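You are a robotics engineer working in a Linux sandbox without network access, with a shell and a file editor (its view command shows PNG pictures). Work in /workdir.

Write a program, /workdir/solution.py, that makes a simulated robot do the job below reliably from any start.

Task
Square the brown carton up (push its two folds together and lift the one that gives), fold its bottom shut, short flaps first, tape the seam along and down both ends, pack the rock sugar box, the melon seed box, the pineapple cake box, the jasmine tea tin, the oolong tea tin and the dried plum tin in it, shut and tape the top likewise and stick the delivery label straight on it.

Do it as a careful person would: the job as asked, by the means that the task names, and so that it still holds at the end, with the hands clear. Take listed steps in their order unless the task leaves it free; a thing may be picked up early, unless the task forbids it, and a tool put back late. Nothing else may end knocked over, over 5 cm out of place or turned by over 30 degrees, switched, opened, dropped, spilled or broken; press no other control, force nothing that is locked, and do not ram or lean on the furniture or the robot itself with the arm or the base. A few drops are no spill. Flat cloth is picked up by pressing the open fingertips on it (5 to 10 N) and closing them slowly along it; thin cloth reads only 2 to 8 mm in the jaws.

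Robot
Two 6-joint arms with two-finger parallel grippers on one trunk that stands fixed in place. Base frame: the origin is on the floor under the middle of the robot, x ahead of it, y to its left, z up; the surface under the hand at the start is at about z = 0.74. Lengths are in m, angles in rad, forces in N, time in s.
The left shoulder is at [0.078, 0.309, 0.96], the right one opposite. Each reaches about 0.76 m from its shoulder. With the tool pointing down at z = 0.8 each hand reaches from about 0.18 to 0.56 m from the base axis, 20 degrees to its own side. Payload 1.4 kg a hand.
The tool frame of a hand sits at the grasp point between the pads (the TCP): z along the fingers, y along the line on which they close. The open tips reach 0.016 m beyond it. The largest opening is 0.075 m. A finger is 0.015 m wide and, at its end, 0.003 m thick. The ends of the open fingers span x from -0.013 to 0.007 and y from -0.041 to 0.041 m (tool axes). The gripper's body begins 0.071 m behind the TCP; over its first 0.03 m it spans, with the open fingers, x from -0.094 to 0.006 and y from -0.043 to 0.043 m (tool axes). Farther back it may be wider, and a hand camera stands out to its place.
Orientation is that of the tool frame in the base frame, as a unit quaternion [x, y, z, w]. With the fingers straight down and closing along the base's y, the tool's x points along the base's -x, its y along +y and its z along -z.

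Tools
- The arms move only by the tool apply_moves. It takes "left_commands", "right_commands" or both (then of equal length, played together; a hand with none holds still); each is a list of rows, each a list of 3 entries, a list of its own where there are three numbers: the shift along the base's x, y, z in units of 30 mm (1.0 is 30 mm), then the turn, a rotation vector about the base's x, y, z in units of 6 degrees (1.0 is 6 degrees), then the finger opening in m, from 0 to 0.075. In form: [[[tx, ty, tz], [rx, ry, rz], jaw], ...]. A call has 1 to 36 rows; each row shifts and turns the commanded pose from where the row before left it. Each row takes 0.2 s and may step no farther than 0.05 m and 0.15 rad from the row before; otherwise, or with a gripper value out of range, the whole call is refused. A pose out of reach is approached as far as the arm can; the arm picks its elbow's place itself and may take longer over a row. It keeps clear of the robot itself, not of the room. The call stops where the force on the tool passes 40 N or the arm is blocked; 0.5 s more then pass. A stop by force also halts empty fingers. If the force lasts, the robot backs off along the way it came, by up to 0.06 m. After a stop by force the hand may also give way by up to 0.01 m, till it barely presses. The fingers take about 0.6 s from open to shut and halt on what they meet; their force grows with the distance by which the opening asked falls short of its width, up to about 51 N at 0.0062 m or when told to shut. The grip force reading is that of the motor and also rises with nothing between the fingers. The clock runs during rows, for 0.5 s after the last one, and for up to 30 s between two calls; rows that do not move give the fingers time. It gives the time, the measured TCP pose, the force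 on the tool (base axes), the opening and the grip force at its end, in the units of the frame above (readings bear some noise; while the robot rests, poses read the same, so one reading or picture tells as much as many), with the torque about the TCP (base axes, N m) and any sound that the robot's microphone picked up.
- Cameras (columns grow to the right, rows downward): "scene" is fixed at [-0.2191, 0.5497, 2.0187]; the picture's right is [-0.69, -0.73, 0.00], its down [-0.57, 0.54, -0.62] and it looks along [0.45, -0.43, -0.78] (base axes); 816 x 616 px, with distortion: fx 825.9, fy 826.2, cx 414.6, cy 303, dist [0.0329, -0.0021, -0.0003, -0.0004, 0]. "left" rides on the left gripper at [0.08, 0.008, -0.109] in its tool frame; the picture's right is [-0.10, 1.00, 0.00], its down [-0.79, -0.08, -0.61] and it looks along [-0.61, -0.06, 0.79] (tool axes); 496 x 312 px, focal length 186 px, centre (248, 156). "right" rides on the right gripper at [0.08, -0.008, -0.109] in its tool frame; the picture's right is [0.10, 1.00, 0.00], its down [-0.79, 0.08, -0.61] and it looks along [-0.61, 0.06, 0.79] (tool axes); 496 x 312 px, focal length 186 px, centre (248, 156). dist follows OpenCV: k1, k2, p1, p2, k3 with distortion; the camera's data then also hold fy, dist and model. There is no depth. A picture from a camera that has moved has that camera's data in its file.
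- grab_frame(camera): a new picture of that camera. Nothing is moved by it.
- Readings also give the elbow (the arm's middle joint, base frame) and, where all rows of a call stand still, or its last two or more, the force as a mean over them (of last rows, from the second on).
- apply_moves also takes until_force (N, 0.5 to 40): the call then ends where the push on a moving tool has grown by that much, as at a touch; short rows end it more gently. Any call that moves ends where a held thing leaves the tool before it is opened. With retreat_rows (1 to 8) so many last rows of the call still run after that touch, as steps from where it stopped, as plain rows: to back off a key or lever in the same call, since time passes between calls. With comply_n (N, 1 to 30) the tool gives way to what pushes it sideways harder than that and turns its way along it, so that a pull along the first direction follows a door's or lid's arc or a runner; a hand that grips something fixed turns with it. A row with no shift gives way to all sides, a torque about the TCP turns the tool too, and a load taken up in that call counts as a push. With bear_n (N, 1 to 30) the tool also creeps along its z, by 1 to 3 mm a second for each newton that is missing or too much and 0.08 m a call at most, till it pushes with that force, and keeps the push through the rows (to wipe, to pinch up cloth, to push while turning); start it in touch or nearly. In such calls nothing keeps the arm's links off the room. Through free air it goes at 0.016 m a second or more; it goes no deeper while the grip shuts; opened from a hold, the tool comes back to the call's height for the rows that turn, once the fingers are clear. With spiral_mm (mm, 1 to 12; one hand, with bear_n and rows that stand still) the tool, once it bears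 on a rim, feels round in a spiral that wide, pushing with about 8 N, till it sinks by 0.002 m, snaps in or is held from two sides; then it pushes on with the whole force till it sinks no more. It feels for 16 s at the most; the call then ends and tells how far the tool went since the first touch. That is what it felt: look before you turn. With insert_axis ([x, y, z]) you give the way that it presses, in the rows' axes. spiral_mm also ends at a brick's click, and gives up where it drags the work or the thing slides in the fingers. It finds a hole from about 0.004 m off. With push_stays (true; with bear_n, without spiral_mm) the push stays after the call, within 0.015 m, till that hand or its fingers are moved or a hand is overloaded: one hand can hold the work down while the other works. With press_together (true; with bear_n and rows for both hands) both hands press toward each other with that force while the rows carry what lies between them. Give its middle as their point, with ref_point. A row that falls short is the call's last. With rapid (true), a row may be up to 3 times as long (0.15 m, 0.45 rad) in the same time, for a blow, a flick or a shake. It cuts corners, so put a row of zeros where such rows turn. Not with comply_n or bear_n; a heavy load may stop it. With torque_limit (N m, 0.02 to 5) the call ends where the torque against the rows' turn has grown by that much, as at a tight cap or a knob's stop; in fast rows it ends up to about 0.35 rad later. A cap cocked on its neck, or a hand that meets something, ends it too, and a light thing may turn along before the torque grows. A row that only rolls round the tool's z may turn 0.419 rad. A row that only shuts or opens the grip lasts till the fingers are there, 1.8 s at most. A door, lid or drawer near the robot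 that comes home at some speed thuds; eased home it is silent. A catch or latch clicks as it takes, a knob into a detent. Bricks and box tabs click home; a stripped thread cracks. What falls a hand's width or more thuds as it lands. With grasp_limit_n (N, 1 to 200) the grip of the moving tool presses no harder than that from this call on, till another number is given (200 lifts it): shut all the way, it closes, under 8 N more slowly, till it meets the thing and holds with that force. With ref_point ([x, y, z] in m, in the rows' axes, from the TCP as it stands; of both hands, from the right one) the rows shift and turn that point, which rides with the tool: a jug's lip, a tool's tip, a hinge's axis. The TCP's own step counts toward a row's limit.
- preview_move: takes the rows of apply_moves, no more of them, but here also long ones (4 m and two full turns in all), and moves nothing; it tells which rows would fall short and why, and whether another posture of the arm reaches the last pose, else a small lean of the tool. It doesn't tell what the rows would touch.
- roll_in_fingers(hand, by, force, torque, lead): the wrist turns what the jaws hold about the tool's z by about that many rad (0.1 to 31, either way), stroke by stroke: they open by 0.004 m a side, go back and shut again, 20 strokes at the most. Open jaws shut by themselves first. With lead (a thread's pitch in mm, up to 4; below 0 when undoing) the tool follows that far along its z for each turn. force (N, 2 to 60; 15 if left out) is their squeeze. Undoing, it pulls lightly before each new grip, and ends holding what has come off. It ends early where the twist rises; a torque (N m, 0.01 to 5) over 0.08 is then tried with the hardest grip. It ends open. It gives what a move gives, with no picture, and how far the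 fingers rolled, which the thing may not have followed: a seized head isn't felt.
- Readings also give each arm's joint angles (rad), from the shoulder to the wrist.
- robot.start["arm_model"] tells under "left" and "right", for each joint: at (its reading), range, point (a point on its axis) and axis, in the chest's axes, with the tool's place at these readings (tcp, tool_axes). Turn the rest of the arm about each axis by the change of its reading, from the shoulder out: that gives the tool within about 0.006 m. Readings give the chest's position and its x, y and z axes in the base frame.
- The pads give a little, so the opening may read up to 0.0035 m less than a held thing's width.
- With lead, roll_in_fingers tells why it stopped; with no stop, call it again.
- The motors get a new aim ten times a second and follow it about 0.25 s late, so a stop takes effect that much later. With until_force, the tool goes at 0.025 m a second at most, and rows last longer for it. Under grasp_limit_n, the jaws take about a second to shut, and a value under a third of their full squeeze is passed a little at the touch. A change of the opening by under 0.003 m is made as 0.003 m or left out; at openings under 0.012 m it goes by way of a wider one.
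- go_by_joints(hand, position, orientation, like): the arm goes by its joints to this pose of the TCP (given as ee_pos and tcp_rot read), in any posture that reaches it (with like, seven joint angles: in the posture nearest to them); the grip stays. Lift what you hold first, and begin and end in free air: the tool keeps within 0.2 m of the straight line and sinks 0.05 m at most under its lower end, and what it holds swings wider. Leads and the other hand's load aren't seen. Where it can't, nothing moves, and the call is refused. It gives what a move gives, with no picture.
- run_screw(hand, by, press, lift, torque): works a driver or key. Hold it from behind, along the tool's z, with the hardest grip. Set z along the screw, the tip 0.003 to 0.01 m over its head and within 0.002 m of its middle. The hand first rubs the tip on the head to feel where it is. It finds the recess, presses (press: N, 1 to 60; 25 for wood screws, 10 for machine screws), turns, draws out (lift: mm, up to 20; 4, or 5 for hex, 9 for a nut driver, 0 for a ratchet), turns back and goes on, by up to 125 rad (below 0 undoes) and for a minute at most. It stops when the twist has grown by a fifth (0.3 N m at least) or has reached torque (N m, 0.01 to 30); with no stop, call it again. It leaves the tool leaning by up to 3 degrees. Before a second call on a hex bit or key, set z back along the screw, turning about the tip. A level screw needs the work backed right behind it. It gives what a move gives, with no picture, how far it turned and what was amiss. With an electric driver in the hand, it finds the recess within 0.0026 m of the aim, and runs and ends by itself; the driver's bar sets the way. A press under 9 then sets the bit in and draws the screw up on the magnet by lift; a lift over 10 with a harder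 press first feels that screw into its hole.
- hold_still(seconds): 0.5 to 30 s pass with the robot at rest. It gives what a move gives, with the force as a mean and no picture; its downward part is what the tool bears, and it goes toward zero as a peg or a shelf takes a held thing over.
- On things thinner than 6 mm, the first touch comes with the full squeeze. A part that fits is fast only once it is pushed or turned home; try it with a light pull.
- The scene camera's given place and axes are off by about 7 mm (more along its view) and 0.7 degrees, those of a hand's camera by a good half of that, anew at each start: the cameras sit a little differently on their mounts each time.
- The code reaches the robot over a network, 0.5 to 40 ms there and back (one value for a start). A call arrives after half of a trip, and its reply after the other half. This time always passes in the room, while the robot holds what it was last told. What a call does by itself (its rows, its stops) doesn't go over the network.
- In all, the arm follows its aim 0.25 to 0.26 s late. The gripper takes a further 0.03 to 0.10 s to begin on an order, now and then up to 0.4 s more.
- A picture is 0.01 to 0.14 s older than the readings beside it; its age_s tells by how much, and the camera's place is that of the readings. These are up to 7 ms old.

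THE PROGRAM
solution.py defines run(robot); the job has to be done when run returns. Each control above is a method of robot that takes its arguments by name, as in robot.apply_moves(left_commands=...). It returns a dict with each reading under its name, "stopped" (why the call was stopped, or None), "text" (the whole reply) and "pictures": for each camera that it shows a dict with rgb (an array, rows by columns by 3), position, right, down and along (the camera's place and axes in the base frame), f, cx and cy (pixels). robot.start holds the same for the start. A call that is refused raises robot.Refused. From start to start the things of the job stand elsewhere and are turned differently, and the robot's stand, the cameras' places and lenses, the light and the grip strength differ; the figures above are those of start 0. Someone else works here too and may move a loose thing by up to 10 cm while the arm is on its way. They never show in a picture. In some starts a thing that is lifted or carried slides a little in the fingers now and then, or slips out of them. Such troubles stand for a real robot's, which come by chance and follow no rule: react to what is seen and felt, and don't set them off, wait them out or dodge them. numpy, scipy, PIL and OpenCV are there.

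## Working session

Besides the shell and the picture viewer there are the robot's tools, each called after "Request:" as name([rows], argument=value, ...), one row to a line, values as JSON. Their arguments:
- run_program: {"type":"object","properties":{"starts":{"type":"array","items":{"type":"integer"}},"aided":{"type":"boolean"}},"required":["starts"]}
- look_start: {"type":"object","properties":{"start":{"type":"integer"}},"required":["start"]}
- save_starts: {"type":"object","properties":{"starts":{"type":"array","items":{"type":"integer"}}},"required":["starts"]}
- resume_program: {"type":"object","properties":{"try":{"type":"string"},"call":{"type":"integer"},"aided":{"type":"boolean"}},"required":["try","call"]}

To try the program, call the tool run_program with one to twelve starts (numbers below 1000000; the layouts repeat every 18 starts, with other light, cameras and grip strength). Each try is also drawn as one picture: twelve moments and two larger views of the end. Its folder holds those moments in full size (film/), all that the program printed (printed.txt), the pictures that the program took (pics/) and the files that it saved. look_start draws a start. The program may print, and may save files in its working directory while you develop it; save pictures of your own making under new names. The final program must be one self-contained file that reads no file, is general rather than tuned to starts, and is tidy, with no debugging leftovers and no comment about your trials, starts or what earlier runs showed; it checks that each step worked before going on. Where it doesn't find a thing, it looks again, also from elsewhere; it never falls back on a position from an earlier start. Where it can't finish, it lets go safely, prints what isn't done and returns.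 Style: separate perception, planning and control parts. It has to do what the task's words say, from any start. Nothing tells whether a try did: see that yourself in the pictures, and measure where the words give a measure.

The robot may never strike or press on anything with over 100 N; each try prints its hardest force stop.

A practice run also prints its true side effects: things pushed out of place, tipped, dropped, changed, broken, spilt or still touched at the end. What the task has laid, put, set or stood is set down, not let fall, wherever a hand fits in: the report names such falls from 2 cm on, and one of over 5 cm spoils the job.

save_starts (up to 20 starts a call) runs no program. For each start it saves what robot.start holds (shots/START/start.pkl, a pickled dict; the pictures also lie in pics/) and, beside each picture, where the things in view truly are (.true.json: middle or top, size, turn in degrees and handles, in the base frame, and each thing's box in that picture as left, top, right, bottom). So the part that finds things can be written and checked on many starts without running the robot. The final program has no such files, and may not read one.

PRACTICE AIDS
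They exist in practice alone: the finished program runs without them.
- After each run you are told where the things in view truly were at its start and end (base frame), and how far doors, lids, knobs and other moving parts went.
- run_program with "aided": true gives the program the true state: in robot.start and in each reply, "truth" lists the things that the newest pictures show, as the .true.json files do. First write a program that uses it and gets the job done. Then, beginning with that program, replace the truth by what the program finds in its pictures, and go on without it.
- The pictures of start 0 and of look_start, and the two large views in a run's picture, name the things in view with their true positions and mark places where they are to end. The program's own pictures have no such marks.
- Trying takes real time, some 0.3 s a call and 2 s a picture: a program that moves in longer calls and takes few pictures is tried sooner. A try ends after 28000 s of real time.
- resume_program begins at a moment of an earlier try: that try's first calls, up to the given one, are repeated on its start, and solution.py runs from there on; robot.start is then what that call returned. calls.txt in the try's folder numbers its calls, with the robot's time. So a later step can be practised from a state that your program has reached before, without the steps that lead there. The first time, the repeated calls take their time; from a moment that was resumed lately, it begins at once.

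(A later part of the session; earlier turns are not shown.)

```bash
cd /workdir; ls src dev; wc -l src/*
```

```text
dev:
__pycache__
build.py
cal.py
cal2.py
cal3.py
full.py
h.py
k0.py
k1.py
lay.py
lib.py
mont.py
t1.py
t2.py
t3.py
t4.py
t5.py
t6.py
t7.py
viz.py

src:
a_geometry.py
b_arm.py
c_things.py
d_vision.py
d_wfind.py
e_travel.py
g_control.py
h_work.py
  106 src/a_geometry.py
  179 src/b_arm.py
  216 src/c_things.py
  283 src/d_vision.py
  211 src/d_wfind.py
  164 src/e_travel.py
  196 src/g_control.py
   75 src/h_work.py
 1430 total
```

```bash
cd /workdir; cat src/a_geometry.py src/b_arm.py src/c_things.py
```

```text
"""Set up a carton, tape its bottom, pack six goods, tape its top and label it.

The file has five parts: geometry, models (arm and things), perception, planning and control,
followed by the steps of the job. Lengths are in metres, forces in newtons and angles in degrees,
except joint angles and rotation vectors, which are in radians.
"""
import functools
import heapq
import itertools
import math
from dataclasses import dataclass, field, replace

import cv2
import numpy as np
from scipy.spatial.transform import Rotation

# ======================================================================================
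# Geometry
# ======================================================================================

X, Y, Z = np.eye(3)
NONE = np.zeros(3)
TABLE = 0.74


def vec(*values):
    return np.array(values, float)


def norm(v):
    return float(np.linalg.norm(v))


def unit(v):
    return np.asarray(v, float) / norm(v)


def sin(degrees):
    return math.sin(math.radians(degrees))


def cos(degrees):
    return math.cos(math.radians(degrees))


def heading(degrees):
    """Level unit vector at this azimuth."""
    return vec(cos(degrees), sin(degrees), 0)


def azimuth(v):
    return math.degrees(math.atan2(v[1], v[0]))


def wrap(degrees, period=360):
    return (degrees + period / 2) % period - period / 2


def at_height(p, z):
    return vec(p[0], p[1], z)


def from_rotvec(w):
    return cv2.Rodrigues(np.asarray(w, float))[0]


def to_rotvec(R):
    return Rotation.from_matrix(R).as_rotvec()


def turn(axis, degrees):
    return from_rotvec(unit(axis) * math.radians(degrees))


def frame(z, y):
    """Rotation whose z is given and whose y is as near as can be to the given one."""
    z = unit(z)
    y = unit(y - z * np.dot(y, z))
    return np.column_stack([np.cross(y, z), y, z])


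def aim(toward, pitch, roll=0):
    """Tool frame with the fingers toward an azimuth, pitched below the level, closing level."""
    return frame(cos(pitch) * heading(toward) - sin(pitch) * Z, heading(toward + 90)) @ turn(Z, roll)


@dataclass
class Block:
    """An oriented box: middle, half sizes and axes."""
    middle: np.ndarray
    half: np.ndarray
    axes: np.ndarray

    def distance(self, points):
        d = np.abs((points - self.middle) @ self.axes) - self.half
        return np.linalg.norm(np.maximum(d, 0), axis=-1) + np.minimum(d.max(axis=-1), 0)

    def corners(self):
        signs = np.array(list(itertools.product((-1, 1), repeat=3)))
        return self.middle + (signs * self.half) @ self.axes.T


def standing_block(place, size, yaw=0.0, foot=TABLE):
    return Block(at_height(place, foot + size[2] / 2), np.asarray(size, float) / 2, turn(Z, yaw))


# ======================================================================================
# Models: the arms
# ======================================================================================

LEFT, RIGHT = 'left', 'right'
SIDE = {LEFT: 1, RIGHT: -1}
OTHER = {LEFT: RIGHT, RIGHT: LEFT}
OPEN = 0.075
TIP = vec(-0.003, 0, 0.016)                 # end of the fingers, in the tool frame
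CAMERA = vec(0.08, 0, -0.109)
WRIST_TO_TCP = vec(0.044, 0, 0.1664)
UPPER_ARM, FOREARM, WRIST_LINK = 0.264, vec(0.245, 0, 0.06), 0.074
FLANGE = np.array([[0, 0, 1], [0, 1, 0], [-1, 0, 0.0]])
JOINT_MIN = vec(-2.583, -1.536, 0.035, -1.536, 0.17, -2.059)   # joint 5 is kept off its singular ends
JOINT_MAX = vec(3.019, 2.059, 3.054, 1.536, 2.97, 2.059)
STIFFNESS = vec(80, 80, 80, 10, 10, 10)     # N m per radian
HEAD = Block(vec(-0.005, 0, 1.495), vec(0.07, 0.105, 0.05), np.eye(3))
MAST = Block(vec(-0.03, 0, 1.2), vec(0.03, 0.03, 0.3), np.eye(3))


def arm_base(hand):
    return vec(0.06, 0.3 * SIDE[hand], 0.96)


def ideal_chain(hand, q):
    """Joint places, joint axes, the axes of the forearm and the pose of the tool, as the robot reckons them."""
    s = SIDE[hand]
    A1 = from_rotvec(-s * q[0] * Z)
    A2 = A1 @ from_rotvec(q[1] * Y)
    A3 = A2 @ from_rotvec((q[2] - math.pi / 2) * Y)
    A4 = A3 @ from_rotvec(q[3] * Y)
    A5 = A4 @ from_rotvec(s * (q[4] - math.pi / 2) * Z)
    R = A5 @ from_rotvec(-s * q[5] * X) @ FLANGE
    shoulder = arm_base(hand) + 0.02 * A1[:, 0]
    elbow = shoulder + UPPER_ARM * A2[:, 2]
    bend = elbow + A3 @ FOREARM
    wrist = bend + WRIST_LINK * A4[:, 0]
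    places = np.array([arm_base(hand), shoulder, elbow, bend, wrist, wrist])
    axes = np.array([-s * Z, A1[:, 1], A1[:, 1], A1[:, 1], s * A4[:, 2], -s * A5[:, 0]])
    return places, axes, A3, wrist + R @ WRIST_TO_TCP, R


def ideal_pose(hand, q):
    return ideal_chain(hand, q)[3:]


def ideal_joints(hand, p, R):
    """Joint angles for a tool pose, and how much farther the arm could stretch."""
    s = SIDE[hand]
    w = p - R @ WRIST_TO_TCP - arm_base(hand)
    swing = math.atan2(w[1], w[0])
    A = from_rotvec(swing * Z)
    z = A.T @ R[:, 2]
    yaw = math.asin(min(1, max(-1, z[1])))
    pitch = math.atan2(-z[2], z[0])
    if pitch < -math.pi / 2:
        pitch += 2 * math.pi
    out = math.hypot(w[0], w[1]) - 0.02 - WRIST_LINK * math.cos(pitch)
    up = w[2] + WRIST_LINK * math.sin(pitch)
    span, lower = math.hypot(out, up), math.hypot(FOREARM[0], FOREARM[2])
    fold = math.acos(min(1, max(-1, (span ** 2 - UPPER_ARM ** 2 - lower ** 2) / (2 * UPPER_ARM * lower))))
    q2 = math.atan2(out, up) - math.atan2(lower * math.sin(fold), UPPER_ARM + lower * math.cos(fold))
    q3 = fold + math.atan2(FOREARM[2], FOREARM[0])
    B = (A @ from_rotvec(pitch * Y) @ from_rotvec(yaw * Z)).T @ R @ FLANGE.T
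    q = vec(-s * swing, q2, q3, pitch - q2 - q3 + math.pi / 2, math.pi / 2 + s * yaw,
            -s * math.atan2(B[2, 1], B[1, 1]))
    return q, UPPER_ARM + lower - span


def joint_room(q):
    return min((q - JOINT_MIN).min(), (JOINT_MAX - q).min())


def sag(q):
    """How far the joints give under the arm's own weight without the motors reading it."""
    wrist = 1.1 * math.sin(q[1] + q[2] + q[3])
    elbow = wrist + 4.9 * math.sin(q[1] + q[2] - 0.24)
    return vec(0, 0.0014 * (elbow + 9 * math.sin(q[1])), 0.0014 * elbow, 0.0096 * wrist, 0, 0)


FINGER_BALLS = np.array([[-0.003, 0.001, 0.012, 0.004], [-0.007, 0.003, -0.002, 0.007], [-0.003, 0.005, -0.022, 0.009],
                         [-0.025, 0.005, -0.016, 0.009], [-0.005, 0.009, -0.042, 0.011], [-0.03, 0.008, -0.038, 0.012],
                         [-0.055, 0.008, -0.037, 0.011]]
                        + [[x, 0.012, -0.06, 0.013] for x in (-0.005, -0.031, -0.057, -0.083)])
PALM_BALLS = np.array([[x, y, -0.088, 0.02] for x in (-0.076, -0.044, -0.012) for y in (-0.024, 0, 0.024)]
                      + [[-0.044, 0, -0.125, 0.034], [*CAMERA, 0.02], [0.045, 0, -0.125, 0.012],
                         [0.015, 0, -0.135, 0.012]])
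TIP_BALLS = 6
FINGER_CORNERS = np.array([[x, y, 0.016] for x in (-0.013, 0.007) for y in (0, 0.003)]
                          + [[0.007, 0, -0.07], [0.007, 0.025, -0.07], [0.007, 0.025, -0.05], [-0.065, 0, -0.035],
                             [-0.065, 0.02, -0.05]])


def hand_balls(jaw):
    """The gripper as balls (x, y, z, radius) in the tool frame, the TIP_BALLS of the fingers' ends first."""
    finger = FINGER_BALLS + vec(0, jaw / 2, 0, 0)
    return np.vstack([np.stack([finger, finger * vec(1, -1, 1, 1)], axis=1).reshape(-1, 4), PALM_BALLS])


class Arm:
    """An arm as it truly stands, in terms of the joint angles that its motors read.

    Its errors are six joint offsets and the shift of the tool in a middling posture.
    """

    def __init__(self, hand, errors=(0,) * 9):
        self.hand, self.offsets, self.shift = hand, vec(*errors[:6]), NONE
        middling = vec(0.38, 0.15 * SIDE[hand], 0.82)
        self.shift = middling + errors[6:9] - self.pose(ideal_joints(hand, middling, aim(0, 90))[0])[0]

    def chain(self, q):
        places, axes, forearm, p, R = ideal_chain(self.hand, q + self.offsets + sag(q))
        return places + self.shift, axes, forearm, p + self.shift, R

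    def pose(self, q):
        return self.chain(q)[3:]

    def joints(self, p, R):
        """Joint angles for a tool pose, and the room left to the nearest limit (below 0: out of reach)."""
        q, stretch = ideal_joints(self.hand, p - self.shift, R)
        q = q - self.offsets - sag(q - self.offsets)
        return q, min(joint_room(q), 10 * stretch)

    def aims(self, waypoint, load=None):
        """The joint aims that make the soft arm hold a waypoint, and the room left to their limits."""
        q, room = self.joints(waypoint.p, waypoint.R)
        pushes = [(waypoint.force, waypoint.p if waypoint.point is None else waypoint.point)]
        if load is not None:
            pushes.append((load.weight * Z, waypoint.p + waypoint.R @ load.centre))
        elif not waypoint.force.any() and not waypoint.torque.any():
            return q, room
        places, axes = self.chain(q)[:2]
        moments = sum(np.cross(point - places, force) for force, point in pushes) + waypoint.torque
        q = q + (axes * moments).sum(axis=1) / STIFFNESS
        return q, min(room, joint_room(q))

    def balls(self, q, jaw, load=None):
        """The gripper, what it holds and the links, as balls in the base frame."""
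        (_, shoulder, elbow, bend, wrist, _), axes, forearm, p, R = self.chain(q)
        tool = hand_balls(jaw) if load is None else np.vstack([hand_balls(jaw), load.balls])
        root = elbow + FOREARM[2] * forearm[:, 2]
        links = [[*wrist, 0.04], [*(wrist + 0.058 * SIDE[self.hand] * axes[4]), 0.04], [*bend, 0.045]]
        links += [[*(root + (bend - root) * t), 0.038] for t in (0.8, 0.6, 0.4, 0.2)] + [[*(root + elbow) / 2, 0.06]]
        links += [[*(shoulder + (elbow - shoulder) * t), 0.045] for t in (0.75, 0.5, 0.25)] + [[*shoulder, 0.06]]
        return np.vstack([np.column_stack([p + tool[:, :3] @ R.T, tool[:, 3]]), links])


@dataclass
class Load:
    """What a hand holds: its weight, centre of mass and balls, in the tool frame."""
    weight: float
    centre: np.ndarray
    balls: np.ndarray


@dataclass
class Waypoint:
    """Where the tool is to be, and the force (at a point) and torque that it is to exert there."""
    p: np.ndarray
    R: np.ndarray
    jaw: float = 0.0
    force: np.ndarray = field(default_factory=NONE.copy)
    point: np.ndarray = None
    torque: np.ndarray = field(default_factory=NONE.copy)

    def shifted(self, by, **changes):
        point = None if self.point is None else self.point + by
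        return replace(self, p=self.p + by, point=point, **changes)

    def turned(self, Q, pivot, **changes):
        point = None if self.point is None else pivot + Q @ (self.point - pivot)
        return replace(self, p=pivot + Q @ (self.p - pivot), R=Q @ self.R, point=point, **changes)


def fingertip(point, R, force=NONE, jaw=0.0):
    """Waypoint that has the end of the fingers at a point."""
    return Waypoint(point - R @ TIP, R, jaw, force, point)


# ======================================================================================
# Models: the things
# ======================================================================================

class Prism:
    """A convex prism about the origin, from its outline (anticlockwise) and its height along z."""

    def __init__(self, outline, height):
        n = len(outline)
        self.corners = np.array([[*p, z] for z in (-height / 2, height / 2) for p in outline])
        along = np.roll(outline, -1, axis=0) - np.asarray(outline)
        self.normals = np.array([unit(vec(d[1], -d[0], 0)) for d in along] + [-Z, Z])
        self.offsets = (self.corners @ self.normals.T).max(axis=0)
        # each edge: its two corners and its two faces
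        self.edges = np.array([edge for i in range(n) for edge in (
            (i, (i + 1) % n, i, n), (n + i, n + (i + 1) % n, i, n + 1), (i, n + i, i, (i - 1) % n))])


@functools.cache
def cuboid(x, y, z):
    return Prism([(-x / 2, -y / 2), (x / 2, -y / 2), (x / 2, y / 2), (-x / 2, y / 2)], z)


@functools.cache
def cylinder(diameter, height):
    return Prism([0.503 * diameter * heading(a)[:2] for a in range(0, 360, 15)], height)


@dataclass
class Solid:
    """A prism in its place. One without a colour is not looked for, it only hides others."""
    shape: Prism
    middle: np.ndarray
    axes: np.ndarray
    colour: str = None

    def block(self):
        return Block(self.middle, self.shape.corners.max(axis=0), self.axes)

    def moved(self, R, p):
        return replace(self, middle=p + R @ self.middle, axes=R @ self.axes)

    def reach_of_rays(self, origin, directions):
        """How far each ray goes before it enters; infinite where it misses."""
        normals = self.shape.normals @ self.axes.T
        rate = directions @ normals.T
        crossing = (self.shape.offsets - normals @ (origin - self.middle)) / np.where(rate == 0, 1e-12, rate)
        enter = np.where(rate < 0, crossing, -np.inf).max(axis=1)
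        leave = np.where(rate >= 0, crossing, np.inf).min(axis=1)
        return np.where((enter < leave) & (enter > 0), enter, np.inf)


def solids_of(things):
    return [solid for thing in things for solid in thing.solids()]


def blocks_of(things):
    return [solid.block() for solid in solids_of(things)]


@dataclass
class Good:
    """One of the goods: place is under its middle, and its first size lies along yaw."""
    name: str
    colour: str
    size: tuple
    is_round: bool
    place: np.ndarray = None
    yaw: float = 0.0

    def middle(self):
        return self.place + self.size[2] / 2 * Z

    def solids(self):
        shape = cylinder(*self.size[1:]) if self.is_round else cuboid(*self.size)
        return [Solid(shape, self.middle(), turn(Z, self.yaw), self.colour)]


GOODS = [Good('rock sugar box', 'blue', (0.048, 0.066, 0.036), False),
         Good('melon seed box', 'yellow', (0.05, 0.068, 0.038), False),
         Good('pineapple cake box', 'orange', (0.05, 0.062, 0.03), False),
         Good('jasmine tea tin', 'green', (0.052, 0.052, 0.04), True),
         Good('oolong tea tin', 'red', (0.052, 0.052, 0.04), True),
         Good('dried plum tin', 'purple', (0.05, 0.05, 0.034), True)]

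HALF_LENGTH, HALF_WIDTH = 0.1115, 0.0763    # from the middle of the carton to the middles of its walls
BOARD, FLAP = 0.0035, 0.075
LONG_HINGE, SHORT_HINGE = 0.051, 0.047      # from the middle of the walls' height
NEAR, FAR = 'near', 'far'
SHORT_FLAPS, LONG_FLAPS = (LEFT, RIGHT), (NEAR, FAR)


@dataclass
class Carton:
    """The carton, with its length along yaw (to the robot's right) and place under its middle.

    The flaps are those of the end that is worked on: it is up, or toward the robot where the carton
    lies. The other end is taped shut or has its flaps straight. Shear is 90 where it is square.
    """
    place: np.ndarray
    yaw: float
    lying: bool = False
    taped: bool = False
    shear: float = 90.0
    flaps: dict = field(default_factory=lambda: dict.fromkeys(SHORT_FLAPS + LONG_FLAPS, 0.0))

    @property
    def along(self):
        return heading(self.yaw)

    @property
    def across(self):
        return heading(self.yaw + 90)

    def point(self, along=0.0, across=0.0, up=0.0):
        return self.place + along * self.along + across * self.across + up * Z

    def axes(self):
        """Its length, its width and the way to the end that is worked on."""
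        return np.column_stack([self.along, Z, -self.across] if self.lying else [self.along, self.across, Z])

    def middle(self):
        if self.lying:
            return self.point(up=HALF_WIDTH * sin(self.shear) + BOARD / 2)
        return self.point(up=LONG_HINGE + (BOARD / 2 if self.taped else FLAP))

    def top(self):
        """The middle of the seam once the upper flaps are shut."""
        return self.middle() + (LONG_HINGE + BOARD / 2) * Z

    def wall(self, side):
        """The middle of a wall, the way along it and the way inward."""
        length, width, end = self.axes().T
        slant = cos(self.shear) * length + sin(self.shear) * width
        offset, way = {NEAR: (-HALF_WIDTH * slant, length), FAR: (HALF_WIDTH * slant, -length),
                       LEFT: (-HALF_LENGTH * length, -slant), RIGHT: (HALF_LENGTH * length, slant)}[side]
        return self.middle() + offset, way, np.cross(end, way)

    def hinge(self, side):
        """The middle of a flap's crease, the way along it and the way inward."""
        middle, way, inward = self.wall(side)
        return middle + (LONG_HINGE if side in LONG_FLAPS else SHORT_HINGE) * self.axes()[:, 2], way, inward

    def with_flaps(self, **angles):
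        return replace(self, flaps={**self.flaps, **angles})

    def solids(self):
        end, solids = self.axes()[:, 2], []
        for side, angle in self.flaps.items():
            middle, way, inward = self.wall(side)
            half, hinge = (HALF_LENGTH, LONG_HINGE) if side in LONG_FLAPS else (HALF_WIDTH, SHORT_HINGE)
            solids.append(Solid(cuboid(2 * half + BOARD, 2 * hinge, BOARD), middle,
                                np.column_stack([way, end, -inward]), 'brown'))
            for sign, fold in ((1, angle), (-1, 90 * self.taped)):
                out = sign * cos(fold) * end + sin(fold) * inward
                solids.append(Solid(cuboid(2 * half - BOARD, FLAP, BOARD), middle + sign * hinge * end + FLAP / 2 * out,
                                    np.column_stack([way, out, np.cross(way, out)]), 'brown'))
        return solids


@dataclass
class FlatCarton:
    """The carton as it comes, with its two outer folds along yaw from its middle."""
    place: np.ndarray
    yaw: float
    size = (0.37, 2 * (LONG_HINGE + FLAP), 0.01)

    def fold(self, side):
        return self.place - SIDE[side] * self.size[0] / 2 * heading(self.yaw)

    def solids(self):
        return [Solid(cuboid(*self.size), self.place + self.size[2] / 2 * Z, turn(Z, self.yaw), 'brown')]


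LABEL_SIZE = (0.114, 0.076, 0.0004)
LABEL_LEVEL, LABEL_OVERHANG = TABLE + 0.075, 0.03


@dataclass
class Feeder:
    """The label feeder; place is under the label's middle, and yaw points away from its free end."""
    place: np.ndarray
    yaw: float
    loaded: bool = True

    def free_end(self):
        return at_height(self.place, LABEL_LEVEL) - LABEL_SIZE[0] / 2 * heading(self.yaw)

    def solids(self):
        R = turn(Z, self.yaw)
        body = Solid(cuboid(0.108, 0.119, 0.074), self.place + R @ vec(0.03, 0, 0.037), R, 'dark')
        return [body] + [Solid(cuboid(*LABEL_SIZE), at_height(self.place, LABEL_LEVEL), R, 'white')] * self.loaded


GUN_LEVEL = 0.029                           # half its thickness
GUN_ROLL, GUN_ROLLER = vec(0.0375, 0.0085, 0), vec(0.1425, -0.0515, 0)
GUN_HANDLE = vec(-0.087, -0.0185, 0)


@dataclass
class Gun:
    """The tape gun, lying on its side, with its head toward yaw."""
    place: np.ndarray
    yaw: float

    def pose(self):
        return self.place + GUN_LEVEL * Z, turn(Z, self.yaw)

    def solids(self):
        p, R = self.pose()
        parts = [(cylinder(0.108, 0.05), GUN_ROLL, 'brown'), (cylinder(0.076, 0.002), GUN_ROLL + 0.025 * Z, 'red'),
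                 (cuboid(0.128, 0.022, 0.031), GUN_HANDLE, 'red'), (cylinder(0.022, 0.052), GUN_ROLLER, 'dark'),
                 (cuboid(0.06, 0.04, 0.058), vec(0.11, -0.03, 0), None)]
        return [Solid(shape, p + R @ middle, R, colour) for shape, middle, colour in parts]
```

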